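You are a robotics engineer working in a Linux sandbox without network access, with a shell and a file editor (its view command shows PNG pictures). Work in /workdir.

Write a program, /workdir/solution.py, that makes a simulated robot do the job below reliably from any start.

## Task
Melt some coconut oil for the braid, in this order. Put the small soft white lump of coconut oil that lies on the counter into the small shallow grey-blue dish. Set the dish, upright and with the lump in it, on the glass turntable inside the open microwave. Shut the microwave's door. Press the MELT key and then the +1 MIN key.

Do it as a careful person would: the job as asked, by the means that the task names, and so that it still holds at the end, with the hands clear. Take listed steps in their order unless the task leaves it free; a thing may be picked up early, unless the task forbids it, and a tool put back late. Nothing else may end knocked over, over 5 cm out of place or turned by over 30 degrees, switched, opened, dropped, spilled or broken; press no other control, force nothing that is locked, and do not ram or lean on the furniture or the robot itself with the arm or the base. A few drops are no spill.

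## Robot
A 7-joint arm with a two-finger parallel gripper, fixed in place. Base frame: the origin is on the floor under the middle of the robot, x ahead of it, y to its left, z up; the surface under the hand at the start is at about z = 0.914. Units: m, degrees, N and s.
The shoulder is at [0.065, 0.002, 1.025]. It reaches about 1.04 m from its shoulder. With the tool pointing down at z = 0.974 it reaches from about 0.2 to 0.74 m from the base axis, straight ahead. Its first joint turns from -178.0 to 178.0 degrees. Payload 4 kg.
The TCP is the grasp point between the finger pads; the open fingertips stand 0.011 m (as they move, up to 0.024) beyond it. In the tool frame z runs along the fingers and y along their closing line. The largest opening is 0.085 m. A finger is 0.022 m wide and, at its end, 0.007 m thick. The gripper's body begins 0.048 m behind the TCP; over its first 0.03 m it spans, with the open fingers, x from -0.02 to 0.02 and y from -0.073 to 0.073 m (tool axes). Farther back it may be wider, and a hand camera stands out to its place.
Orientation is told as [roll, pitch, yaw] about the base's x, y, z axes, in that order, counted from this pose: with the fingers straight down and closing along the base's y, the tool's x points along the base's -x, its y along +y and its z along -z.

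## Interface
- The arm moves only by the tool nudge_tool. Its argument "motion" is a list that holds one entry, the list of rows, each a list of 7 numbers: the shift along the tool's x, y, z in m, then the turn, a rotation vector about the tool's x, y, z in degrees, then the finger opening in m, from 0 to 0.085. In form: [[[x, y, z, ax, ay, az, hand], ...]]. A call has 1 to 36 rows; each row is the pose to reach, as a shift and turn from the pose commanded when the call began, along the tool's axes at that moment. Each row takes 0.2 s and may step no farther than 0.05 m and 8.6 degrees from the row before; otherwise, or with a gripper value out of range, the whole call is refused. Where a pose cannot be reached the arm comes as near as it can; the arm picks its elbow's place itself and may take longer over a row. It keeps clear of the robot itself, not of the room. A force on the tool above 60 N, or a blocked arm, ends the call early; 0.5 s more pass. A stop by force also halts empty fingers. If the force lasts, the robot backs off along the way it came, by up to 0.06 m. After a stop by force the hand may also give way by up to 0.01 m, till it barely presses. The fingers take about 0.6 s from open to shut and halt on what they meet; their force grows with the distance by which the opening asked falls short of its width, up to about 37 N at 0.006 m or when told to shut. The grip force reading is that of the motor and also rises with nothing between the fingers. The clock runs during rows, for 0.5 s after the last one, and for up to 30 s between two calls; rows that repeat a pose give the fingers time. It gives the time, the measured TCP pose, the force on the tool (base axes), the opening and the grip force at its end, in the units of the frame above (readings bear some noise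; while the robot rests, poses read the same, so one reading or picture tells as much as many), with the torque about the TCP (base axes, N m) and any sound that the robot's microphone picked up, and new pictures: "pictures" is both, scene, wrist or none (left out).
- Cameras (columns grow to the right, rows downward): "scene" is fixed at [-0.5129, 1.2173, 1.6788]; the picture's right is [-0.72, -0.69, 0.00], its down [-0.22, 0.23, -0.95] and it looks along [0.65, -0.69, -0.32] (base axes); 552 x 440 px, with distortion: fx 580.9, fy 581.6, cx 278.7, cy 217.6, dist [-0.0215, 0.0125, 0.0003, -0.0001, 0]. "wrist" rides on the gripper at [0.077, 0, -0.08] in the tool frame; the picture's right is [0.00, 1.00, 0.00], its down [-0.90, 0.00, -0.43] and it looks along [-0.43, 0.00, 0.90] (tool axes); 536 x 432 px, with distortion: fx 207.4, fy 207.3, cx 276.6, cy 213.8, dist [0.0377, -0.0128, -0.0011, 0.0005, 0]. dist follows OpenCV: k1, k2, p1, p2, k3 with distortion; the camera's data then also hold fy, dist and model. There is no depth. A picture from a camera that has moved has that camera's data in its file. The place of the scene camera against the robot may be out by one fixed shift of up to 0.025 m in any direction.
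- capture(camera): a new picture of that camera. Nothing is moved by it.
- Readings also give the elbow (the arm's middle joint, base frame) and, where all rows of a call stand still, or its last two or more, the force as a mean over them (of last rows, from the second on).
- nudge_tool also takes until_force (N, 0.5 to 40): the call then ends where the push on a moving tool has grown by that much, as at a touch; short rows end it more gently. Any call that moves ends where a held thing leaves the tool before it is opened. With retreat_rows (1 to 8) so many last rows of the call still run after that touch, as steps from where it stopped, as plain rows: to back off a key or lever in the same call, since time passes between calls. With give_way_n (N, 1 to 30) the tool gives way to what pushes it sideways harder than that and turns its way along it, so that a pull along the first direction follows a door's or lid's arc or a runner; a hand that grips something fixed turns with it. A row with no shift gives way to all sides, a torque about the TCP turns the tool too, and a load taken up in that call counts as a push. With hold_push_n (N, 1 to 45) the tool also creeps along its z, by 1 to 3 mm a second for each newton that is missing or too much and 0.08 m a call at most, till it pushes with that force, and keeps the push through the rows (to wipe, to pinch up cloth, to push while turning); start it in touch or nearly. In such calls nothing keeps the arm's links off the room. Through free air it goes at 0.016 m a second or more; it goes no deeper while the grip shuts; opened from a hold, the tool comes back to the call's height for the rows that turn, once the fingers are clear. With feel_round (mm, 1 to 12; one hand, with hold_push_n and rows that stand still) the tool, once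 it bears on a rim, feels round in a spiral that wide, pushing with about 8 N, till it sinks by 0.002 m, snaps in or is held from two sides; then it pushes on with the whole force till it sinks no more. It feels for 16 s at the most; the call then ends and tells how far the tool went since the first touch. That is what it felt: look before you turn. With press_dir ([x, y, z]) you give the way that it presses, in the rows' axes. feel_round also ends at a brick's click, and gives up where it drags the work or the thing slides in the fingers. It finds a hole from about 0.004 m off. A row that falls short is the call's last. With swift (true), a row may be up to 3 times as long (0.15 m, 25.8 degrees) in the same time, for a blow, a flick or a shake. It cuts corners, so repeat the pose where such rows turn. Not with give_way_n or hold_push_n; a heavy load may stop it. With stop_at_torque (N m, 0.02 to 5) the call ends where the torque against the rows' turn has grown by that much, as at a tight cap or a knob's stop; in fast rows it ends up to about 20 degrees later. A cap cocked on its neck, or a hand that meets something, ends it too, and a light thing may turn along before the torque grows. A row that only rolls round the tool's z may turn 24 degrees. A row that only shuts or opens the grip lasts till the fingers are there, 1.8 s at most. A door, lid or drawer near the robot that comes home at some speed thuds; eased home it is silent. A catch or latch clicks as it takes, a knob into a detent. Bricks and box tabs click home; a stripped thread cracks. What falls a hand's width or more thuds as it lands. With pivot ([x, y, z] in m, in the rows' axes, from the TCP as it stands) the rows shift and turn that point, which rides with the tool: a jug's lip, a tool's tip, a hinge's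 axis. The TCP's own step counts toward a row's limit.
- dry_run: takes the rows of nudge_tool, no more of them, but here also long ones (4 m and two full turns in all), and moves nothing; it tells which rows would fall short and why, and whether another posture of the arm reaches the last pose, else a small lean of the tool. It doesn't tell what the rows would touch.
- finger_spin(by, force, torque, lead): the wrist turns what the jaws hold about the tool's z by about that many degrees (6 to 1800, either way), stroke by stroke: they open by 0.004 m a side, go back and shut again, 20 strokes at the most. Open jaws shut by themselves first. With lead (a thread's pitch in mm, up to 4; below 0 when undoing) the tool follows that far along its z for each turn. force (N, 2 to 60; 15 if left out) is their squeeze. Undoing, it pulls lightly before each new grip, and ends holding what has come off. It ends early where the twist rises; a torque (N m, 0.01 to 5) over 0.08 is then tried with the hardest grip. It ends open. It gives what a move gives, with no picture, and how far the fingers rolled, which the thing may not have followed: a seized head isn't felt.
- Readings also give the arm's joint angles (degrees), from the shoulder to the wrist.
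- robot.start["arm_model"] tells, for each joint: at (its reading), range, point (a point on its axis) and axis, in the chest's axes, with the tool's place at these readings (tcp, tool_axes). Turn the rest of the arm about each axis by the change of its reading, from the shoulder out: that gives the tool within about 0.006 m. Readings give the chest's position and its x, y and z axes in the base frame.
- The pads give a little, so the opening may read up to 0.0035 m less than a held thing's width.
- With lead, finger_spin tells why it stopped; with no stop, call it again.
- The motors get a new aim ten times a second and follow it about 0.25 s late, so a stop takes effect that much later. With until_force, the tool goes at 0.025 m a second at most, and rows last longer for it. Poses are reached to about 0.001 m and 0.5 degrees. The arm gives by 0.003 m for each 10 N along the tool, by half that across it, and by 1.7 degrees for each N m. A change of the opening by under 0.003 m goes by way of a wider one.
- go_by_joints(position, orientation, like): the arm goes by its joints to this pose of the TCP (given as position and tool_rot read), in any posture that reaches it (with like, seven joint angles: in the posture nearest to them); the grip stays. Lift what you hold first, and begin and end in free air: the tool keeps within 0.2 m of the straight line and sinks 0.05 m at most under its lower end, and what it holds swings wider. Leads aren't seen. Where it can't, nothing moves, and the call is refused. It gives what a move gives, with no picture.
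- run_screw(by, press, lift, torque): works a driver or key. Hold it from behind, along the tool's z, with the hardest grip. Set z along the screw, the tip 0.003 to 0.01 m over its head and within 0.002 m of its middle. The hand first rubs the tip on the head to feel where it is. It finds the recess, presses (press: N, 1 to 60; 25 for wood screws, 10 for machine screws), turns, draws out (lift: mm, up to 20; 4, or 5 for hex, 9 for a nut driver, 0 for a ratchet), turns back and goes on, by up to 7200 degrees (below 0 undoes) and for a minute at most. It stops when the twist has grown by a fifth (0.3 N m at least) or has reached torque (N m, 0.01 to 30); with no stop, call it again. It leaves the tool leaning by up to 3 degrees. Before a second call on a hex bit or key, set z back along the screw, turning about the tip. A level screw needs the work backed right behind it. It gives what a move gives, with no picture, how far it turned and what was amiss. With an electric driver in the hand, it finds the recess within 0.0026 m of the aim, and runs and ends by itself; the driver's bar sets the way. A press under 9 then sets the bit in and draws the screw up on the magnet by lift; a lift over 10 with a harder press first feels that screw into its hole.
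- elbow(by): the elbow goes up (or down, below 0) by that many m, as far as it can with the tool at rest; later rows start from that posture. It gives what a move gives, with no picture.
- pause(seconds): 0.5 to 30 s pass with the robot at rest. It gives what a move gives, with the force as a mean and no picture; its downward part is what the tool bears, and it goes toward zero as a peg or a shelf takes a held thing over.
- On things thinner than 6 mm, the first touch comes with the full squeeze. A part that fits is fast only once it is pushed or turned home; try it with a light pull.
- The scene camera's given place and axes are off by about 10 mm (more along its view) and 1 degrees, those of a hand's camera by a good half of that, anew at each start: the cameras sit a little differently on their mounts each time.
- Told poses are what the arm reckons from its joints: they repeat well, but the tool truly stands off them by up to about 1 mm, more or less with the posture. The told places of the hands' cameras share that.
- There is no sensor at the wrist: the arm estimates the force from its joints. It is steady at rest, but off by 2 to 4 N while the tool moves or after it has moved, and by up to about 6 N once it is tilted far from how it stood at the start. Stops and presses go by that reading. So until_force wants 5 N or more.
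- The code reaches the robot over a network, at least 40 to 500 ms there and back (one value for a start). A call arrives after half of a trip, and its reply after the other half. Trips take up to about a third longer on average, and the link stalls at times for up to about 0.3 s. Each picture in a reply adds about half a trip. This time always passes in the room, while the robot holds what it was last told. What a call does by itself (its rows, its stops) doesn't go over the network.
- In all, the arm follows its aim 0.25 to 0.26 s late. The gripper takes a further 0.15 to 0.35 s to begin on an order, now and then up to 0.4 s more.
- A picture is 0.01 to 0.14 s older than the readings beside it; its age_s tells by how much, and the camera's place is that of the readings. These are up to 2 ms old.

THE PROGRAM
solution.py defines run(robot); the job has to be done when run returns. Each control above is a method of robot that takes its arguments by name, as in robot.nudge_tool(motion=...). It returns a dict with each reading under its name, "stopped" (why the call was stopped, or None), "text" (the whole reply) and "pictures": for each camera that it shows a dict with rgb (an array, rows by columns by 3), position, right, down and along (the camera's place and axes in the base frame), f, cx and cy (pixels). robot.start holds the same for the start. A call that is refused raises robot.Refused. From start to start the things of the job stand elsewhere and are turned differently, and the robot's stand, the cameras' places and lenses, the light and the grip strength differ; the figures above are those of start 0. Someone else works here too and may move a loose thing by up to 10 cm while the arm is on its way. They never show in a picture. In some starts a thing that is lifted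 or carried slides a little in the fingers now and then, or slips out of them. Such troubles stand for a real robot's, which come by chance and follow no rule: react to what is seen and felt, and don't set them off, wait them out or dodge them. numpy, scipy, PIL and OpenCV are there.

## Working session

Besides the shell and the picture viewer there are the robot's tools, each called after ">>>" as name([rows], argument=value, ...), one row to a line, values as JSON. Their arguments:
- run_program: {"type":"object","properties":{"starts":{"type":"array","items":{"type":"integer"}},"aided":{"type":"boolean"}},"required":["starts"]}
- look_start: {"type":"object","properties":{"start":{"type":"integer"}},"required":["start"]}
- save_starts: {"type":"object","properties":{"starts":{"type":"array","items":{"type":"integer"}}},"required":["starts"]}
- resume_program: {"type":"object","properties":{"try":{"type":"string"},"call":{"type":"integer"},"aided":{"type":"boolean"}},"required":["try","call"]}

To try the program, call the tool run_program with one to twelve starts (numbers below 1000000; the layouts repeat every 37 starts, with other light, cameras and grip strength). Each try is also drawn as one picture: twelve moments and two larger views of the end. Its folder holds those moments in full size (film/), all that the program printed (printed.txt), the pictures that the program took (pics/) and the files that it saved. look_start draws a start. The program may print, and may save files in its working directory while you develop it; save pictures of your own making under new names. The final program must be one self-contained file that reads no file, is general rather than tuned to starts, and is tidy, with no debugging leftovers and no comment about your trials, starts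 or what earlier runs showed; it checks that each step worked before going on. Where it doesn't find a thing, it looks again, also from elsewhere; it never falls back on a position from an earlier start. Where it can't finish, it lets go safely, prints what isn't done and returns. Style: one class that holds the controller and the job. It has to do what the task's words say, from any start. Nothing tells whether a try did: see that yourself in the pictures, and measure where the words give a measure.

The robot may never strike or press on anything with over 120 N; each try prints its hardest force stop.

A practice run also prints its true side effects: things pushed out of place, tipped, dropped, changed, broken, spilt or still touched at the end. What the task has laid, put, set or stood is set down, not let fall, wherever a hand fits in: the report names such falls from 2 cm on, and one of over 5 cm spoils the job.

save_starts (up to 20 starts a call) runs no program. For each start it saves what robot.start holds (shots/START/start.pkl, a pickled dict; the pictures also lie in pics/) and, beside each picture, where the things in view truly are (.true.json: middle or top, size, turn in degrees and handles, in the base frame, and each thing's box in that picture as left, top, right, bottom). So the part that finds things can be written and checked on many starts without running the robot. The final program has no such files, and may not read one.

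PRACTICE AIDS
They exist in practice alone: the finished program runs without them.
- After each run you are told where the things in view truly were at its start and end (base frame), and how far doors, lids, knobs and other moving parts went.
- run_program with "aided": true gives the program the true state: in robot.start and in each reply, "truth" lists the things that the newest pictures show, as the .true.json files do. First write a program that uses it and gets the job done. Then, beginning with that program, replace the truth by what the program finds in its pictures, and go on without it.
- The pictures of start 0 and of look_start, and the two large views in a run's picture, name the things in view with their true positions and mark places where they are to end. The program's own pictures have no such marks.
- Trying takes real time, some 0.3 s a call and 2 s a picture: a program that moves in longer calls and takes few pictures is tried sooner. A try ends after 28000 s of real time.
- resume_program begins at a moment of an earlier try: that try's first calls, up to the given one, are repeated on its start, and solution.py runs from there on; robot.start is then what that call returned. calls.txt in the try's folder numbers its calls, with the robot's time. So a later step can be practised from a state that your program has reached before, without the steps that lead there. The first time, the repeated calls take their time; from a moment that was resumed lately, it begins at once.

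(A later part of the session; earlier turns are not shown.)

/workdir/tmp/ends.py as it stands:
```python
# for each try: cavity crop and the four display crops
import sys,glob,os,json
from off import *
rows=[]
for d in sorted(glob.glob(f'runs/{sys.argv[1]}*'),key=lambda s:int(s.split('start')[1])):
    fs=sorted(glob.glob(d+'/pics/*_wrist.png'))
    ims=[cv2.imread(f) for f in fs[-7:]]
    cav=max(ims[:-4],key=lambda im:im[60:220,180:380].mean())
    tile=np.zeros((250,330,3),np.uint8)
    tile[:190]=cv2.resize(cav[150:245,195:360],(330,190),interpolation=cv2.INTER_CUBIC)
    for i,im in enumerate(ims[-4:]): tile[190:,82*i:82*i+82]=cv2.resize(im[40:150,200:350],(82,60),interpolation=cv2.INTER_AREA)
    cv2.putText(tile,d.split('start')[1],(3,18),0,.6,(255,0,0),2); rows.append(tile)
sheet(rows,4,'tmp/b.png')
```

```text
truly, at the end (base frame, m): coconut oil lump middle [0.991, -0.149, 0.976]; melting dish middle [0.983, -0.135, 0.975], turned -162.0 degrees; microwave door middle [0.892, -0.043, 1.055], turned to -0.0 degrees (shut 0.0, open 100.0); melt key middle [0.707, -0.209, 1.064], slid to -0.0 (shut 0.0, open 0.002); one minute key middle [0.707, -0.209, 1.05], slid to -0.0 (shut 0.0, open 0.002); potato key middle [0.722, -0.194, 1.092], slid to -0.0 (shut 0.0, open 0.002); pizza key middle [0.707, -0.209, 1.092], slid to -0.0 (shut 0.0, open 0.002); plate key middle [0.722, -0.194, 1.078], slid to -0.0 (shut 0.0, open 0.002); veg key middle [0.707, -0.209, 1.078], slid to -0.0 (shut 0.0, open 0.002); soften key middle [0.722, -0.194, 1.064], slid to -0.0 (shut 0.0, open 0.002); popcorn key middle [0.737, -0.179, 1.092], slid to -0.0 (shut 0.0, open 0.002); drink key middle [0.737, -0.179, 1.078], slid to -0.0 (shut 0.0, open 0.002); reheat key middle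 [0.737, -0.179, 1.064], slid to -0.0 (shut 0.0, open 0.002); thirty second key middle [0.722, -0.194, 1.05], slid to -0.0 (shut 0.0, open 0.002); ten second key middle [0.737, -0.179, 1.05], slid to -0.0 (shut 0.0, open 0.002); two key middle [0.722, -0.194, 1.03], slid to -0.0 (shut 0.0, open 0.002)
truly, parts that move: microwave door turns from 0 (shut) to 100 (open) degrees: 80 at the start, -0 to 80 on the way, -0 at the end; melt key slides from 0 (shut) to 2 (open) mm: -0 at the start, -0 to 0.7 on the way, -0 at the end; one minute key slides from 0 (shut) to 2 (open) mm: -0 at the start, -0 to 1.1 on the way, -0 at the end; pizza key slides from 0 (shut) to 2 (open) mm: -0 at the start, -0 to -0 on the way, -0 at the end; veg key slides from 0 (shut) to 2 (open) mm: -0 at the start, -0 to -0 on the way, -0 at the end; plate key slides from 0 (shut) to 2 (open) mm: -0 at the start, -0 to -0 on the way, -0 at the end; soften key slides from 0 (shut) to 2 (open) mm: -0 at the start, -0 to -0 on the way, -0 at the end; thirty second key slides from 0 (shut) to 2 (open) mm: -0 at the start, -0 to -0 on the way, -0 at the end

start 427: the program ran to its end; ended at 171 s after 71 calls; force stops 0; side effects: none; picture: runs/025_start427/film.png
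truly, at the start (base frame, m): coconut oil lump middle [0.389, 0.247, 0.922]; melting dish middle [0.482, 0.071, 0.929], turned 136.0 degrees; plate glass top [1.007, -0.16, 0.96], turned -135.0 degrees; microwave door middle [0.87, 0.184, 1.055], turned to 80.0 degrees (shut 0.0, open 100.0); one minute key middle [0.707, -0.209, 1.05], slid to -0.0 (shut 0.0, open 0.002); potato key middle [0.722, -0.194, 1.092], slid to -0.0 (shut 0.0, open 0.002); mug middle [0.553, 0.319, 0.961], turned 15.0 degrees; plate key middle [0.722, -0.194, 1.078], slid to -0.0 (shut 0.0, open 0.002); soften key middle [0.722, -0.194, 1.064], slid to -0.0 (shut 0.0, open 0.002); thirty second key middle [0.722, -0.194, 1.05], slid to -0.0 (shut 0.0, open 0.002); ten second key middle [0.737, -0.179, 1.05], slid to -0.0 (shut 0.0, open 0.002); nine key middle [0.707, -0.209, 1.0], slid to -0.0 (shut 0.0, open 0.002); five key middle [0.722, -0.194, 1.016], slid to -0.0 (shut 0.0, open 0.002); eight key middle [0.722, -0.194, 1.0], slid to -0.0 (shut 0.0, open 0.002); start key middle [0.707, -0.209, 0.985], slid to -0.0 (shut 0.0, open 0.002); four key middle [0.737, -0.179, 1.016], slid to -0.0 (shut 0.0, open 0.002)
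truly, at the end (base frame, m): coconut oil lump middle [0.979, -0.128, 0.976]; melting dish middle [0.977, -0.132, 0.975], turned 154.0 degrees; microwave door middle [0.892, -0.043, 1.055], turned to -0.0 degrees (shut 0.0, open 100.0); melt key middle [0.707, -0.209, 1.064], slid to -0.0 (shut 0.0, open 0.002); one minute key middle [0.707, -0.209, 1.05], slid to -0.0 (shut 0.0, open 0.002); potato key middle [0.722, -0.194, 1.092], slid to -0.0 (shut 0.0, open 0.002); pizza key middle [0.707, -0.209, 1.092], slid to -0.0 (shut 0.0, open 0.002); plate key middle [0.722, -0.194, 1.078], slid to -0.0 (shut 0.0, open 0.002); veg key middle [0.707, -0.209, 1.078], slid to -0.0 (shut 0.0, open 0.002); popcorn key middle [0.737, -0.179, 1.092], slid to -0.0 (shut 0.0, open 0.002); soften key middle [0.722, -0.194, 1.064], slid to -0.0 (shut 0.0, open 0.002); drink key middle [0.737, -0.179, 1.078], slid to -0.0 (shut 0.0, open 0.002); reheat key middle [0.737, -0.179, 1.064], slid to -0.0 (shut 0.0, open 0.002); thirty second key middle [0.722, -0.194, 1.05], slid to -0.0 (shut 0.0, open 0.002); ten second key middle [0.737, -0.179, 1.05], slid to -0.0 (shut 0.0, open 0.002); two key middle [0.722, -0.194, 1.03], slid to -0.0 (shut 0.0, open 0.002)
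truly, parts that move: microwave door turns from 0 (shut) to 100 (open) degrees: 80 at the start, -0 to 80 on the way, -0 at the end; one minute key slides from 0 (shut) to 2 (open) mm: -0 at the start, -0 to 1.2 on the way, -0 at the end; potato key slides from 0 (shut) to 2 (open) mm: -0 at the start, -0 to -0 on the way, -0 at the end; plate key slides from 0 (shut) to 2 (open) mm: -0 at the start, -0 to -0 on the way, -0 at the end; soften key slides from 0 (shut) to 2 (open) mm: -0 at the start, -0 to -0 on the way, -0 at the end; thirty second key slides from 0 (shut) to 2 (open) mm: -0 at the start, -0 to -0 on the way, -0 at the end; ten second key slides from 0 (shut) to 2 (open) mm: -0 at the start, -0 to -0 on the way, -0 at the end; nine key slides from 0 (shut) to 2 (open) mm: -0 at the start, -0 to -0 on the way, -0 at the end

start 429: the program ran to its end; ended at 170 s after 72 calls; force stops 0; side effects: none; picture: runs/025_start429/film.png
truly, at the start (base frame, m): coconut oil lump middle [0.318, 0.389, 0.922]; melting dish middle [0.498, 0.161, 0.929], turned -45.0 degrees; plate glass top [0.936, -0.019, 0.96], turned -135.0 degrees; microwave door middle [0.8, 0.325, 1.055], turned to 80.0 degrees (shut 0.0, open 100.0); melt key middle [0.637, -0.067, 1.064], slid to -0.0 (shut 0.0, open 0.002); pizza key middle [0.637, -0.067, 1.092], slid to -0.0 (shut 0.0, open 0.002); potato key middle [0.652, -0.052, 1.092], slid to -0.0 (shut 0.0, open 0.002); veg key middle [0.637, -0.067, 1.078], slid to -0.0 (shut 0.0, open 0.002); popcorn key middle [0.667, -0.037, 1.092], slid to -0.0 (shut 0.0, open 0.002); plate key middle [0.652, -0.052, 1.078], slid to -0.0 (shut 0.0, open 0.002); drink key middle [0.667, -0.037, 1.078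], slid to -0.0 (shut 0.0, open 0.002); soften key middle [0.652, -0.052, 1.064], slid to -0.0 (shut 0.0, open 0.002); reheat key middle [0.667, -0.037, 1.064], slid to -0.0 (shut 0.0, open 0.002); thirty second key middle [0.652, -0.052, 1.05], slid to -0.0 (shut 0.0, open 0.002); ten second key middle [0.666, -0.037, 1.05], slid to -0.0 (shut 0.0, open 0.002); start key middle [0.636, -0.068, 0.985], slid to -0.0 (shut 0.0, open 0.002)
truly, at the end (base frame, m): coconut oil lump middle [0.922, 0.0, 0.976]; melting dish middle [0.908, 0.007, 0.975], turned -45.0 degrees; microwave door middle [0.821, 0.098, 1.055], turned to -0.0 degrees (shut 0.0, open 100.0); melt key middle [0.637, -0.067, 1.064], slid to -0.0 (shut 0.0, open 0.002); one minute key middle [0.637, -0.067, 1.05], slid to -0.0 (shut 0.0, open 0.002); potato key middle [0.652, -0.052, 1.092], slid to -0.0 (shut 0.0, open 0.002); pizza key middle [0.637, -0.067, 1.092], slid to -0.0 (shut 0.0, open 0.002); plate key middle [0.652, -0.052, 1.078], slid to -0.0 (shut 0.0, open 0.002); veg key middle [0.637, -0.067, 1.078], slid to -0.0 (shut 0.0, open 0.002); soften key middle [0.652, -0.052, 1.064], slid to -0.0 (shut 0.0, open 0.002); popcorn key middle [0.667, -0.037, 1.092], slid to -0.0 (shut 0.0, open 0.002); drink key middle [0.667, -0.037, 1.078], slid to -0.0 (shut 0.0, open 0.002); reheat key middle [0.667, -0.037, 1.064], slid to -0.0 (shut 0.0, open 0.002); thirty second key middle [0.652, -0.052, 1.05], slid to -0.0 (shut 0.0, open 0.002); ten second key middle [0.666, -0.037, 1.05], slid to -0.0 (shut 0.0, open 0.002); two key middle [0.651, -0.052, 1.03], slid to -0.0 (shut 0.0, open 0.002)
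truly, parts that move: microwave door turns from 0 (shut) to 100 (open) degrees: 80 at the start, -0 to 80 on the way, -0 at the end; melt key slides from 0 (shut) to 2 (open) mm: -0 at the start, -0 to 0.9 on the way, -0 at the end; pizza key slides from 0 (shut) to 2 (open) mm: -0 at the start, -0 to -0 on the way, -0 at the end; potato key slides from 0 (shut) to 2 (open) mm: -0 at the start, -0 to -0 on the way, -0 at the end; veg key slides from 0 (shut) to 2 (open) mm: -0 at the start, -0 to -0 on the way, -0 at the end; popcorn key slides from 0 (shut) to 2 (open) mm: -0 at the start, -0 to -0 on the way, -0 at the end; plate key slides from 0 (shut) to 2 (open) mm: -0 at the start, -0 to -0 on the way, -0 at the end; drink key slides from 0 (shut) to 2 (open) mm: -0 at the start, -0 to -0 on the way, -0 at the end

start 430: the program ran to its end; ended at 176 s after 74 calls; force stops 0; side effects: none; picture: runs/025_start430/film.png
truly, at the start (base frame, m): coconut oil lump middle [0.5, 0.05, 0.922]; melting dish middle [0.328, -0.178, 0.929], turned 0.0 degrees; plate glass top [0.648, -0.675, 0.96], turned -180.0 degrees; microwave door middle [0.795, -0.336, 1.055], turned to 80.0 degrees (shut 0.0, open 100.0); mug middle [0.664, -0.015, 0.961], turned -30.0 degrees; oil dish middle [0.664, 0.16, 0.937], turned 180.0 degrees; oil brush middle [0.754, 0.065, 0.918], turned -177.0 degrees
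truly, at the end (base frame, m): coconut oil lump middle [0.653, -0.634, 0.976]; melting dish middle [0.65, -0.636, 0.975], turned 29.0 degrees; microwave door middle [0.65, -0.511, 1.055], turned to -0.0 degrees (shut 0.0, open 100.0); melt key middle [0.403, -0.498, 1.064], slid to -0.0 (shut 0.0, open 0.002); one minute key middle [0.403, -0.498, 1.05], slid to -0.0 (shut 0.0, open 0.002); potato key middle [0.424, -0.498, 1.092], slid to -0.0 (shut 0.0, open 0.002); pizza key middle [0.403, -0.498, 1.092], slid to -0.0 (shut 0.0, open 0.002); plate key middle [0.424, -0.498, 1.078], slid to -0.0 (shut 0.0, open 0.002); veg key middle [0.403, -0.498, 1.078], slid to -0.0 (shut 0.0, open 0.002); soften key middle [0.424, -0.498, 1.064], slid to -0.0 (shut 0.0, open 0.002); popcorn key middle [0.445, -0.498, 1.092], slid to -0.0 (shut 0.0, open 0.002); drink key middle [0.445, -0.498, 1.078], slid to -0.0 (shut 0.0, open 0.002); reheat key middle [0.445, -0.498, 1.064], slid to -0.0 (shut 0.0, open 0.002); thirty second key middle [0.424, -0.498, 1.05], slid to -0.0 (shut 0.0, open 0.002); ten second key middle [0.445, -0.498, 1.05], slid to -0.0 (shut 0.0, open 0.002); two key middle [0.424, -0.498, 1.03], slid to -0.0 (shut 0.0, open 0.002)
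truly, parts that move: microwave door turns from 0 (shut) to 100 (open) degrees: 80 at the start, -0 to 80 on the way, -0 at the end; seven key slides from 0 (shut) to 2 (open) mm: -0 at the start, -0 to -0 on the way, -0 at the end; start key slides from 0 (shut) to 2 (open) mm: -0 at the start, -0 to -0 on the way, -0 at the end; zero key slides from 0 (shut) to 2 (open) mm: -0 at the start, -0 to -0 on the way, -0 at the end; stop key slides from 0 (shut) to 2 (open) mm: -0 at the start, -0 to -0 on the way, -0 at the end; door release button slides from 0 (shut) to 5 (open) mm: -0 at the start, -0 to -0 on the way, -0 at the end; melt key slides from 0 (shut) to 2 (open) mm: -0 at the start, -0 to 0.9 on the way, -0 at the end; one minute key slides from 0 (shut) to 2 (open) mm: -0 at the start, -0 to 1.1 on the way, -0 at the end

start 432: the program ran to its end; ended at 153 s after 74 calls; force stops 0; side effects: none; picture: runs/025_start432/film.png
truly, at the start (base frame, m): coconut oil lump middle [0.389, 0.247, 0.922]; melting dish middle [0.546, 0.091, 0.929], turned -135.0 degrees; plate glass top [1.007, -0.16, 0.96], turned -135.0 degrees; microwave door middle [0.87, 0.184, 1.055], turned to 80.0 degrees (shut 0.0, open 100.0); one minute key middle [0.707, -0.209, 1.05], slid to -0.0 (shut 0.0, open 0.002); pizza key middle [0.707, -0.209, 1.092], slid to -0.0 (shut 0.0, open 0.002); veg key middle [0.707, -0.209, 1.078], slid to -0.0 (shut 0.0, open 0.002); soften key middle [0.722, -0.194, 1.064], slid to -0.0 (shut 0.0, open 0.002); thirty second key middle [0.722, -0.194, 1.05], slid to -0.0 (shut 0.0, open 0.002); popcorn key middle [0.737, -0.179, 1.092], slid to -0.0 (shut 0.0, open 0.002); start key middle [0.707, -0.209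, 0.985], slid to -0.0 (shut 0.0, open 0.002); zero key middle [0.722, -0.194, 0.985], slid to -0.0 (shut 0.0, open 0.002); seven key middle [0.737, -0.179, 1.0], slid to -0.0 (shut 0.0, open 0.002); stop key middle [0.737, -0.179, 0.985], slid to -0.0 (shut 0.0, open 0.002); door release button middle [0.721, -0.193, 0.956], slid to -0.0 (shut 0.0, open 0.005); mug middle [0.648, 0.313, 0.961], turned 15.0 degrees
truly, at the end (base frame, m): coconut oil lump middle [0.987, -0.133, 0.976]; melting dish middle [0.98, -0.135, 0.975], turned -152.0 degrees; microwave door middle [0.892, -0.043, 1.055], turned to -0.0 degrees (shut 0.0, open 100.0); melt key middle [0.707, -0.209, 1.064], slid to -0.0 (shut 0.0, open 0.002); one minute key middle [0.707, -0.209, 1.05], slid to -0.0 (shut 0.0, open 0.002); potato key middle [0.722, -0.194, 1.092], slid to -0.0 (shut 0.0, open 0.002); pizza key middle [0.707, -0.209, 1.092], slid to -0.0 (shut 0.0, open 0.002); plate key middle [0.722, -0.194, 1.078], slid to -0.0 (shut 0.0, open 0.002); veg key middle [0.707, -0.209, 1.078], slid to -0.0 (shut 0.0, open 0.002); popcorn key middle [0.737, -0.179, 1.092], slid to -0.0 (shut 0.0, open 0.002); soften key middle [0.722, -0.194, 1.064], slid to -0.0 (shut 0.0, open 0.002); drink key middle [0.737, -0.179, 1.078], slid to -0.0 (shut 0.0, open 0.002); reheat key middle [0.737, -0.179, 1.064], slid to -0.0 (shut 0.0, open 0.002); thirty second key middle [0.722, -0.194, 1.05], slid to -0.0 (shut 0.0, open 0.002); ten second key middle [0.737, -0.179, 1.05], slid to -0.0 (shut 0.0, open 0.002); two key middle [0.722, -0.194, 1.03], slid to -0.0 (shut 0.0, open 0.002)
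truly, parts that move: microwave door turns from 0 (shut) to 100 (open) degrees: 80 at the start, -0 to 80 on the way, -0 at the end; one minute key slides from 0 (shut) to 2 (open) mm: -0 at the start, -0 to 1.1 on the way, -0 at the end; pizza key slides from 0 (shut) to 2 (open) mm: -0 at the start, -0 to -0 on the way, -0 at the end; veg key slides from 0 (shut) to 2 (open) mm: -0 at the start, -0 to -0 on the way, -0 at the end; soften key slides from 0 (shut) to 2 (open) mm: -0 at the start, -0 to -0 on the way, -0 at the end; thirty second key slides from 0 (shut) to 2 (open) mm: -0 at the start, -0 to -0 on the way, -0 at the end; popcorn key slides from 0 (shut) to 2 (open) mm: -0 at the start, -0 to -0 on the way, -0 at the end; start key slides from 0 (shut) to 2 (open) mm: -0 at the start, -0 to -0 on the way, -0 at the end

start 433: the program ran to its end; ended at 173 s after 75 calls; force stops 0; side effects: none; picture: runs/025_start433/film.png
truly, at the start (base frame, m): coconut oil lump middle [0.389, 0.247, 0.922]; melting dish middle [0.438, 0.085, 0.929], turned -135.0 degrees; plate glass top [1.007, -0.16, 0.96], turned -135.0 degrees; microwave door middle [0.87, 0.184, 1.055], turned to 80.0 degrees (shut 0.0, open 100.0); melt key middle [0.707, -0.209, 1.064], slid to -0.0 (shut 0.0, open 0.002); mug middle [0.541, 0.308, 0.961], turned 15.0 degrees; pizza key middle [0.707, -0.209, 1.092], slid to -0.0 (shut 0.0, open 0.002); veg key middle [0.707, -0.209, 1.078], slid to -0.0 (shut 0.0, open 0.002); plate key middle [0.722, -0.194, 1.078], slid to -0.0 (shut 0.0, open 0.002); door release button middle [0.721, -0.193, 0.956], slid to -0.0 (shut 0.0, open 0.005)
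truly, at the end (base frame, m): coconut oil lump middle [0.98, -0.129, 0.976]; melting dish middle [0.979, -0.133, 0.975], turned -99.0 degrees; microwave door middle [0.892, -0.043, 1.055], turned to -0.0 degrees (shut 0.0, open 100.0); melt key middle [0.707, -0.209, 1.064], slid to -0.0 (shut 0.0, open 0.002); one minute key middle [0.707, -0.209, 1.05], slid to -0.0 (shut 0.0, open 0.002); potato key middle [0.722, -0.194, 1.092], slid to -0.0 (shut 0.0, open 0.002); pizza key middle [0.707, -0.209, 1.092], slid to -0.0 (shut 0.0, open 0.002); plate key middle [0.722, -0.194, 1.078], slid to -0.0 (shut 0.0, open 0.002); veg key middle [0.707, -0.209, 1.078], slid to -0.0 (shut 0.0, open 0.002); popcorn key middle [0.737, -0.179, 1.092], slid to -0.0 (shut 0.0, open 0.002); soften key middle [0.722, -0.194, 1.064], slid to -0.0 (shut 0.0, open 0.002); drink key middle [0.737, -0.179, 1.078], slid to -0.0 (shut 0.0, open 0.002); reheat key middle [0.737, -0.179, 1.064], slid to -0.0 (shut 0.0, open 0.002); thirty second key middle [0.722, -0.194, 1.05], slid to -0.0 (shut 0.0, open 0.002); ten second key middle [0.737, -0.179, 1.05], slid to -0.0 (shut 0.0, open 0.002); two key middle [0.722, -0.194, 1.03], slid to -0.0 (shut 0.0, open 0.002)
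truly, parts that move: microwave door turns from 0 (shut) to 100 (open) degrees: 80 at the start, -0 to 80 on the way, -0 at the end; melt key slides from 0 (shut) to 2 (open) mm: -0 at the start, -0 to 1 on the way, -0 at the end; pizza key slides from 0 (shut) to 2 (open) mm: -0 at the start, -0 to -0 on the way, -0 at the end; veg key slides from 0 (shut) to 2 (open) mm: -0 at the start, -0 to -0 on the way, -0 at the end; plate key slides from 0 (shut) to 2 (open) mm: -0 at the start, -0 to -0 on the way, -0 at the end; door release button slides from 0 (shut) to 5 (open) mm: -0 at the start, -0 to -0 on the way, -0 at the end; one minute key slides from 0 (shut) to 2 (open) mm: -0 at the start, -0 to 1.1 on the way, -0 at the end; potato key slides from 0 (shut) to 2 (open) mm: -0 at the start, -0 to -0 on the way, -0 at the end

start 435: the program ran to its end; ended at 149 s after 73 calls; force stops 0; side effects: none; picture: runs/025_start435/film.png
truly, at the start (base frame, m): coconut oil lump middle [0.389, 0.389, 0.922]; melting dish middle [0.585, 0.148, 0.929], turned -44.0 degrees; plate glass top [1.007, -0.019, 0.96], turned -135.0 degrees; microwave door middle [0.87, 0.325, 1.055], turned to 80.0 degrees (shut 0.0, open 100.0); melt key middle [0.707, -0.067, 1.064], slid to -0.0 (shut 0.0, open 0.002); one minute key middle [0.707, -0.067, 1.05], slid to -0.0 (shut 0.0, open 0.002); pizza key middle [0.707, -0.067, 1.092], slid to -0.0 (shut 0.0, open 0.002); potato key middle [0.722, -0.052, 1.092], slid to -0.0 (shut 0.0, open 0.002); plate key middle [0.722, -0.052, 1.078], slid to -0.0 (shut 0.0, open 0.002); drink key middle [0.737, -0.037, 1.078], slid to -0.0 (shut 0.0, open 0.002); thirty second key middle [0.722, -0.052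, 1.05], slid to -0.0 (shut 0.0, open 0.002); reheat key middle [0.737, -0.037, 1.064], slid to -0.0 (shut 0.0, open 0.002); ten second key middle [0.737, -0.037, 1.05], slid to -0.0 (shut 0.0, open 0.002); one key middle [0.737, -0.037, 1.03], slid to -0.0 (shut 0.0, open 0.002); four key middle [0.737, -0.038, 1.016], slid to -0.0 (shut 0.0, open 0.002); start key middle [0.707, -0.068, 0.985], slid to -0.0 (shut 0.0, open 0.002)
truly, at the end (base frame, m): coconut oil lump middle [0.973, 0.021, 0.976]; melting dish middle [0.979, 0.01, 0.975], turned -52.0 degrees; microwave door middle [0.892, 0.098, 1.055], turned to -0.0 degrees (shut 0.0, open 100.0); melt key middle [0.707, -0.067, 1.064], slid to -0.0 (shut 0.0, open 0.002); one minute key middle [0.707, -0.067, 1.05], slid to -0.0 (shut 0.0, open 0.002); potato key middle [0.722, -0.052, 1.092], slid to -0.0 (shut 0.0, open 0.002); pizza key middle [0.707, -0.067, 1.092], slid to -0.0 (shut 0.0, open 0.002); plate key middle [0.722, -0.052, 1.078], slid to -0.0 (shut 0.0, open 0.002); veg key middle [0.707, -0.067, 1.078], slid to -0.0 (shut 0.0, open 0.002); popcorn key middle [0.737, -0.037, 1.092], slid to -0.0 (shut 0.0, open 0.002); soften key middle [0.722, -0.052, 1.064], slid to -0.0 (shut 0.0, open 0.002); drink key middle [0.737, -0.037, 1.078], slid to -0.0 (shut 0.0, open 0.002); reheat key middle [0.737, -0.037, 1.064], slid to -0.0 (shut 0.0, open 0.002); thirty second key middle [0.722, -0.052, 1.05], slid to -0.0 (shut 0.0, open 0.002); ten second key middle [0.737, -0.037, 1.05], slid to -0.0 (shut 0.0, open 0.002); two key middle [0.722, -0.052, 1.03], slid to -0.0 (shut 0.0, open 0.002)
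truly, parts that move: microwave door turns from 0 (shut) to 100 (open) degrees: 80 at the start, -0 to 80 on the way, -0 at the end; melt key slides from 0 (shut) to 2 (open) mm: -0 at the start, -0 to 1 on the way, -0 at the end; one minute key slides from 0 (shut) to 2 (open) mm: -0 at the start, -0 to 1 on the way, -0 at the end; pizza key slides from 0 (shut) to 2 (open) mm: -0 at the start, -0 to -0 on the way, -0 at the end; potato key slides from 0 (shut) to 2 (open) mm: -0 at the start, -0 to -0 on the way, -0 at the end; plate key slides from 0 (shut) to 2 (open) mm: -0 at the start, -0 to -0 on the way, -0 at the end; drink key slides from 0 (shut) to 2 (open) mm: -0 at the start, -0 to -0 on the way, -0 at the end; thirty second key slides from 0 (shut) to 2 (open) mm: -0 at the start, -0 to -0 on the way, -0 at the end

start 436: the program ran to its end; ended at 183 s after 73 calls; force stops 0; side effects: none; picture: runs/025_start436/film.png
truly, at the start (base frame, m): coconut oil lump middle [0.5, -0.05, 0.922]; melting dish middle [0.54, -0.236, 0.929], turned 2.0 degrees; plate glass top [0.648, -0.775, 0.96], turned -180.0 degrees; microwave door middle [0.795, -0.436, 1.055], turned to 80.0 degrees (shut 0.0, open 100.0); melt key middle [0.403, -0.598, 1.064], slid to -0.0 (shut 0.0, open 0.002); one minute key middle [0.403, -0.598, 1.05], slid to -0.0 (shut 0.0, open 0.002); mug middle [0.73, -0.073, 0.961], turned -30.0 degrees; oil dish middle [0.73, 0.102, 0.937], turned 180.0 degrees
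truly, at the end (base frame, m): coconut oil lump middle [0.652, -0.731, 0.976]; melting dish middle [0.646, -0.737, 0.975], turned -10.0 degrees; microwave door middle [0.65, -0.611, 1.055], turned to -0.0 degrees (shut 0.0, open 100.0); melt key middle [0.403, -0.598, 1.064], slid to -0.0 (shut 0.0, open 0.002); one minute key middle [0.403, -0.598, 1.05], slid to -0.0 (shut 0.0, open 0.002); potato key middle [0.424, -0.598, 1.092], slid to -0.0 (shut 0.0, open 0.002); pizza key middle [0.403, -0.598, 1.092], slid to -0.0 (shut 0.0, open 0.002); plate key middle [0.424, -0.598, 1.078], slid to -0.0 (shut 0.0, open 0.002); veg key middle [0.403, -0.598, 1.078], slid to -0.0 (shut 0.0, open 0.002); soften key middle [0.424, -0.598, 1.064], slid to -0.0 (shut 0.0, open 0.002); popcorn key middle [0.445, -0.598, 1.092], slid to -0.0 (shut 0.0, open 0.002); drink key middle [0.445, -0.598, 1.078], slid to -0.0 (shut 0.0, open 0.002); reheat key middle [0.445, -0.598, 1.064], slid to -0.0 (shut 0.0, open 0.002); thirty second key middle [0.424, -0.598, 1.05], slid to -0.0 (shut 0.0, open 0.002); ten second key middle [0.445, -0.598, 1.05], slid to -0.0 (shut 0.0, open 0.002); two key middle [0.424, -0.598, 1.03], slid to -0.0 (shut 0.0, open 0.002)
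truly, parts that move: microwave door turns from 0 (shut) to 100 (open) degrees: 80 at the start, -0 to 80 on the way, -0 at the end; melt key slides from 0 (shut) to 2 (open) mm: -0 at the start, -0 to 0.9 on the way, -0 at the end; one minute key slides from 0 (shut) to 2 (open) mm: -0 at the start, -0 to 0.9 on the way, -0 at the end; pizza key slides from 0 (shut) to 2 (open) mm: -0 at the start, -0 to -0 on the way, -0 at the end; potato key slides from 0 (shut) to 2 (open) mm: -0 at the start, -0 to -0 on the way, -0 at the end; veg key slides from 0 (shut) to 2 (open) mm: -0 at the start, -0 to -0 on the way, -0 at the end; popcorn key slides from 0 (shut) to 2 (open) mm: -0 at the start, -0 to -0 on the way, -0 at the end; plate key slides from 0 (shut) to 2 (open) mm: -0 at the start, -0 to -0 on the way, -0 at the end

start 438: the program ran to its end; ended at 151 s after 72 calls; force stops 0; side effects: none; picture: runs/025_start438/film.png
truly, at the start (base frame, m): coconut oil lump middle [0.389, 0.247, 0.922]; melting dish middle [0.557, 0.079, 0.929], turned -135.0 degrees; plate glass top [1.007, -0.16, 0.96], turned -135.0 degrees; microwave door middle [0.87, 0.184, 1.055], turned to 80.0 degrees (shut 0.0, open 100.0); one minute key middle [0.707, -0.209, 1.05], slid to -0.0 (shut 0.0, open 0.002); veg key middle [0.707, -0.209, 1.078], slid to -0.0 (shut 0.0, open 0.002); plate key middle [0.722, -0.194, 1.078], slid to -0.0 (shut 0.0, open 0.002); soften key middle [0.722, -0.194, 1.064], slid to -0.0 (shut 0.0, open 0.002); thirty second key middle [0.722, -0.194, 1.05], slid to -0.0 (shut 0.0, open 0.002); popcorn key middle [0.737, -0.179, 1.092], slid to -0.0 (shut 0.0, open 0.002); drink key middle [0.737, -0.179, 1.078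], slid to -0.0 (shut 0.0, open 0.002); six key middle [0.707, -0.209, 1.016], slid to -0.0 (shut 0.0, open 0.002); reheat key middle [0.737, -0.179, 1.064], slid to -0.0 (shut 0.0, open 0.002); two key middle [0.722, -0.194, 1.03], slid to -0.0 (shut 0.0, open 0.002); ten second key middle [0.737, -0.179, 1.05], slid to -0.0 (shut 0.0, open 0.002); nine key middle [0.707, -0.209, 1.0], slid to -0.0 (shut 0.0, open 0.002)
truly, at the end (base frame, m): coconut oil lump middle [0.984, -0.129, 0.976]; melting dish middle [0.98, -0.133, 0.975], turned -126.0 degrees; microwave door middle [0.892, -0.043, 1.055], turned to -0.0 degrees (shut 0.0, open 100.0); melt key middle [0.707, -0.209, 1.064], slid to -0.0 (shut 0.0, open 0.002); one minute key middle [0.707, -0.209, 1.05], slid to -0.0 (shut 0.0, open 0.002); potato key middle [0.722, -0.194, 1.092], slid to -0.0 (shut 0.0, open 0.002); pizza key middle [0.707, -0.209, 1.092], slid to -0.0 (shut 0.0, open 0.002); plate key middle [0.722, -0.194, 1.078], slid to -0.0 (shut 0.0, open 0.002); veg key middle [0.707, -0.209, 1.078], slid to -0.0 (shut 0.0, open 0.002); soften key middle [0.722, -0.194, 1.064], slid to -0.0 (shut 0.0, open 0.002); popcorn key middle [0.737, -0.179, 1.092], slid to -0.0 (shut 0.0, open 0.002); drink key middle [0.737, -0.179, 1.078], slid to -0.0 (shut 0.0, open 0.002); reheat key middle [0.737, -0.179, 1.064], slid to -0.0 (shut 0.0, open 0.002); thirty second key middle [0.722, -0.194, 1.05], slid to -0.0 (shut 0.0, open 0.002); ten second key middle [0.737, -0.179, 1.05], slid to -0.0 (shut 0.0, open 0.002); two key middle [0.722, -0.194, 1.03], slid to -0.0 (shut 0.0, open 0.002)
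truly, parts that move: microwave door turns from 0 (shut) to 100 (open) degrees: 80 at the start, -0 to 80 on the way, -0 at the end; one minute key slides from 0 (shut) to 2 (open) mm: -0 at the start, -0 to 1 on the way, -0 at the end; veg key slides from 0 (shut) to 2 (open) mm: -0 at the start, -0 to -0 on the way, -0 at the end; plate key slides from 0 (shut) to 2 (open) mm: -0 at the start, -0 to -0 on the way, -0 at the end; soften key slides from 0 (shut) to 2 (open) mm: -0 at the start, -0 to -0 on the way, -0 at the end; thirty second key slides from 0 (shut) to 2 (open) mm: -0 at the start, -0 to -0 on the way, -0 at the end; popcorn key slides from 0 (shut) to 2 (open) mm: -0 at the start, -0 to -0 on the way, -0 at the end; drink key slides from 0 (shut) to 2 (open) mm: -0 at the start, -0 to -0 on the way, -0 at the end
```

```bash
cd /workdir && for d in runs/025_*; do echo "$d $(wc -c < $d/printed.txt) $(cat $d/printed.txt | head -3)"; done; python3 tmp/ends.py 025; ls runs/025_start421; cat runs/025_start421/calls.txt | cut -c1-200 | head -100
```

```text
runs/025_start421 0 
runs/025_start422 0 
runs/025_start425 0 
runs/025_start426 0 
runs/025_start427 0 
runs/025_start429 0 
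runs/025_start430 0 
runs/025_start432 0 
runs/025_start433 0 
runs/025_start435 0 
runs/025_start436 0 
runs/025_start438 0 
calls.txt
film
film.png
pics
printed.txt
solution.py
1 0.1 s capture
2 2.5 s nudge_tool
3 11.1 s go_by_joints
4 12.6 s nudge_tool
5 12.7 s capture
6 15.7 s nudge_tool
7 15.8 s capture
8 20.9 s nudge_tool
9 21.0 s capture
10 24.3 s nudge_tool
11 24.3 s capture
12 28.6 s nudge_tool
13 28.6 s capture
14 34.3 s nudge_tool
15 37.1 s go_by_joints
16 39.9 s nudge_tool
17 39.9 s capture
18 43.0 s nudge_tool
19 43.1 s capture
20 46.8 s nudge_tool
21 46.9 s capture
22 49.7 s nudge_tool
23 49.8 s capture
24 52.4 s nudge_tool
25 52.5 s capture
26 55.1 s nudge_tool
27 56.9 s nudge_tool
28 59.0 s nudge_tool
29 59.1 s capture
30 62.7 s nudge_tool
31 62.8 s capture
32 65.7 s nudge_tool
33 67.3 s nudge_tool
34 68.9 s nudge_tool
35 71.2 s nudge_tool
36 71.3 s capture
37 74.3 s nudge_tool
38 74.4 s capture
39 78.3 s nudge_tool
40 81.1 s go_by_joints
41 85.4 s nudge_tool
42 85.5 s capture
43 87.6 s nudge_tool
44 87.6 s capture
45 90.3 s nudge_tool
46 92.1 s nudge_tool
47 93.7 s nudge_tool
48 95.2 s nudge_tool
49 97.0 s nudge_tool
50 99.5 s nudge_tool
51 103.8 s nudge_tool
52 106.6 s go_by_joints
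53 110.0 s nudge_tool
54 110.0 s capture
55 114.0 s nudge_tool
56 116.7 s go_by_joints
57 121.0 s nudge_tool
58 121.0 s capture
59 123.1 s nudge_tool
60 123.2 s capture
61 125.8 s nudge_tool
62 127.6 s nudge_tool
63 129.2 s nudge_tool
64 133.3 s nudge_tool
65 136.9 s nudge_tool
66 138.8 s nudge_tool
67 140.4 s nudge_tool
68 143.1 s nudge_tool
69 145.7 s nudge_tool
70 147.7 s nudge_tool
71 147.7 s capture
72 151.7 s nudge_tool
73 153.9 s nudge_tool
74 160.2 s nudge_tool
75 164.8 s nudge_tool
76 166.9 s nudge_tool
77 168.9 s nudge_tool
78 168.9 s capture
79 171.4 s nudge_tool
80 173.9 s nudge_tool
81 175.7 s nudge_tool
82 177.7 s nudge_tool
83 177.7 s capture
84 179.4 s nudge_tool
85 179.4 s capture
86 181.9 s nudge_tool
87 184.2 s nudge_tool
88 186.0 s nudge_tool
89 187.9 s nudge_tool
90 188.0 s capture
91 190.2 s nudge_tool
```

View /workdir/tmp/b.png

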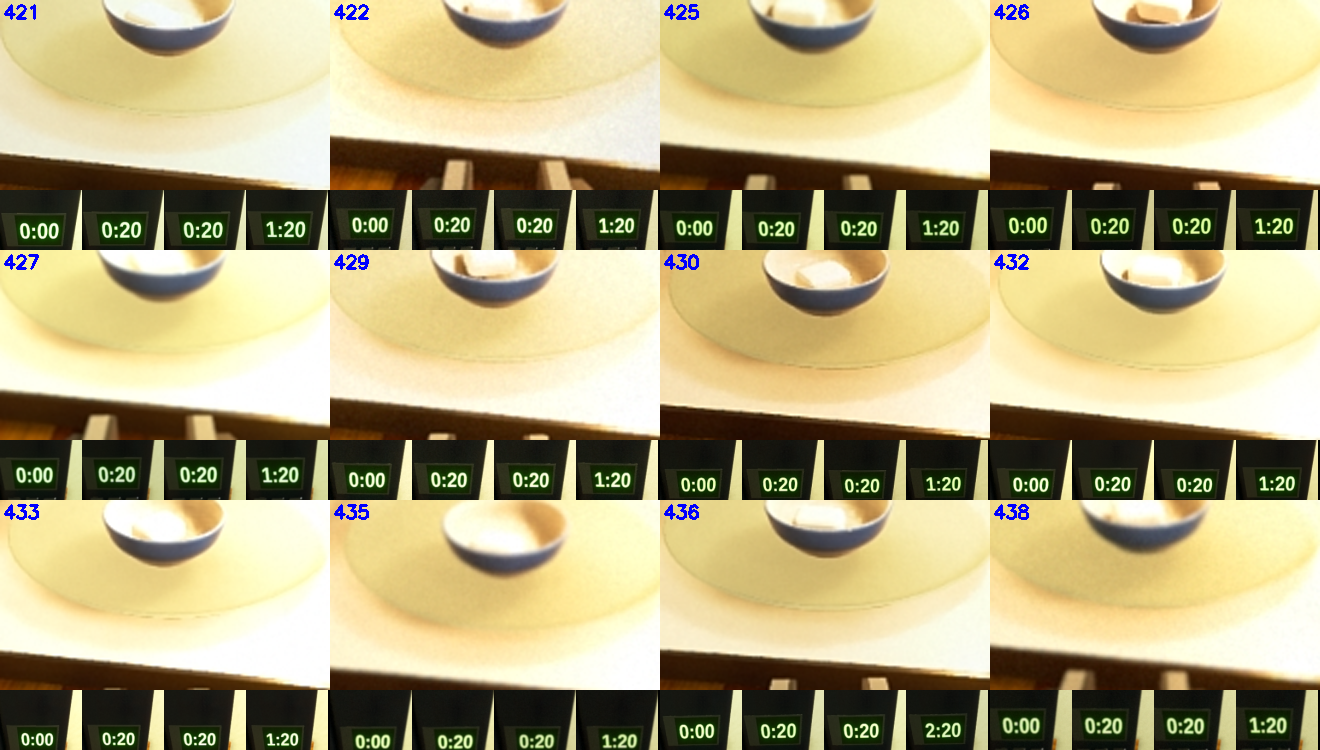

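```bash
cd /workdir && for s in 436 435 438 433; do echo == $s; tail -16 runs/025_start$s/calls.txt | tr '\n' ';'; echo; done; ls runs/025_start436/pics | tail -12; cat dev/wrap.py
```

```text
== 436
58 153.0 s nudge_tool;59 155.4 s nudge_tool;60 155.8 s capture;61 158.8 s nudge_tool;62 161.6 s nudge_tool;63 163.7 s nudge_tool;64 166.0 s nudge_tool;65 166.5 s capture;66 168.6 s nudge_tool;67 169.1 s capture;68 172.0 s nudge_tool;69 175.1 s nudge_tool;70 177.2 s nudge_tool;71 179.5 s nudge_tool;72 179.9 s capture;73 182.7 s nudge_tool;
== 435
58 125.0 s capture;59 127.5 s nudge_tool;60 128.6 s nudge_tool;61 131.5 s nudge_tool;62 133.3 s nudge_tool;63 135.2 s nudge_tool;64 135.3 s capture;65 136.9 s nudge_tool;66 136.9 s capture;67 139.3 s nudge_tool;68 140.5 s nudge_tool;69 143.3 s nudge_tool;70 145.1 s nudge_tool;71 147.0 s nudge_tool;72 147.1 s capture;73 149.3 s nudge_tool;
== 438
57 128.3 s nudge_tool;58 128.4 s capture;59 130.8 s nudge_tool;60 132.0 s nudge_tool;61 134.7 s nudge_tool;62 136.4 s nudge_tool;63 138.4 s nudge_tool;64 138.5 s capture;65 140.1 s nudge_tool;66 140.2 s capture;67 142.6 s nudge_tool;68 145.0 s nudge_tool;69 146.8 s nudge_tool;70 148.8 s nudge_tool;71 148.9 s capture;72 151.1 s nudge_tool;
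== 433
60 147.2 s nudge_tool;61 149.2 s nudge_tool;62 149.4 s capture;63 152.0 s nudge_tool;64 154.6 s nudge_tool;65 156.5 s nudge_tool;66 158.6 s nudge_tool;67 158.8 s capture;68 160.6 s nudge_tool;69 160.7 s capture;70 163.3 s nudge_tool;71 166.1 s nudge_tool;72 167.9 s nudge_tool;73 170.1 s nudge_tool;74 170.2 s capture;75 172.6 s nudge_tool;
056_wrist.json
056_wrist.png
071_wrist.json
071_wrist.png
081_wrist.json
081_wrist.png
087_wrist.json
087_wrist.png
089_wrist.json
089_wrist.png
095_wrist.json
095_wrist.png


# ---- development wrapper
import pickle, sys, time, traceback
np.set_printoptions(suppress=True, precision=4, linewidth=200)
class Dev(OilMelter):
    def __init__(s, robot):
        s.log=[]; s.truth={}; s.lines=[]; s.low=9; s.tf=None
        super().__init__(robot); s.keep(robot.start)
    def say(s,*a): s.lines.append(f"{s.reading['clock']:6.1f} "+' '.join(str(x) for x in a))
    def keep(s,rep):
        for t in rep.get('truth') or []: s.truth[t['name']]=t
        if s.tf is None and 'microwave door' in s.truth:
            d=s.truth['microwave door']; P=np.array(d['pivot']); yaw=wrap(round((bearing(np.array(d['centre'])-P)-190.3)/45)*45); s.tf=(P,yaw)
    def true(s,n):
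        t=s.truth.get(n)
        return None if t is None else s.axes.T@(np.array(t['centre'])-s.origin)
    def look(s):
        rep=s.robot.capture(camera='wrist'); s.keep(rep)
        who='/'.join(f.name for f in traceback.extract_stack()[-4:-1])
        s.log.append(dict(who=who,picture=rep['pictures']['wrist'],reading={k:v for k,v in s.reading.items() if k not in('pictures','truth')},origin=s.origin,axes=s.axes,mount=np.array(s.mount),door=s.door,truth=rep.get('truth'),dish=s.dish,lump=s.lump))
        s.say('LOOK',len(s.log)-1,who,*([] if not s.truth else ['dish',s.true('melting dish'),s.truth.get('melting dish',{}).get('tilt'),'lump',s.true('coconut oil lump')]))
        return s.view_of(rep['pictures']['wrist'],s.reading['finger_gap'])
    def send(s,poses,**o):
        st=super().send(poses,**o); r=s.reading
        who=[f.name for f in traceback.extract_stack()[:-1] if f.name not in('glide','move','run','traced')][-1]
        s.say('  ',who,len(poses),s.position,'e%.1f'%(1000*np.linalg.norm(s.position-poses[-1][0])),'J',[round(j) for j in r['joint angles']],'el%.2f'%r['elbow'][2],'F',r['wrist_force'],'g',r['finger_gap'],r['grip_force'],r.get('heard',''),(st or '')[:70])
        return st
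def trace(name):
    f=getattr(OilMelter,name)
    def show(v):
        if isinstance(v,SimpleNamespace): return {k:show(x) for k,x in vars(v).items() if k!='view'}
        if isinstance(v,(list,tuple)): return [show(x) for x in v[:3]]
        if isinstance(v,np.ndarray) and v.ndim==2 and v.shape[1]==3 and len(v)!=3: return (len(v),v.mean(0) if len(v) else 0)
        if isinstance(v,np.ndarray) and v.size>9: return '.'
        if isinstance(v,(float,np.floating)): return round(float(v),4)
        return v
    def traced(s,*a,**k):
        t=time.process_time(); r=f(s,*a,**k); extra=''
        if name=='fit_microwave':
            extra=f'mount {s.mount*[1e3,1e3,1e3,57.3,57.3,57.3]}'
            if s.tf: extra+=f' err {1000*turn(-s.tf[1])@(s.origin+s.axes@MELT_KEY-s.tf[0]-turn(s.tf[1])@MELT_KEY)} yaw {wrap(bearing(s.axes[:,0])-s.tf[1]):.2f}'
        s.say(name,'->',str(show(r)).replace('array',''),extra,'(%.1fs)'%(time.process_time()-t)); return r
    setattr(Dev,name,traced)
for n in ('by_joints spot_microwave fit_microwave door_angle dishes lumps pale_at_pads pinch_wall pick_lump lay_lump plan_setting plan_pinch take_dish carry load_dish read_display lamp_lit dish_inside lump_in_dish').split():
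    if hasattr(OilMelter,n): trace(n)
def run(robot):
    d=Dev(robot)
    try: d.run()
    except Exception: d.say(traceback.format_exc()); print('EXC',traceback.format_exc()[-400:])
    finally:
        open('trace.txt','w').write('\n'.join(d.lines)+'\n'); pickle.dump(d.log,open('log.pkl','wb'))
```

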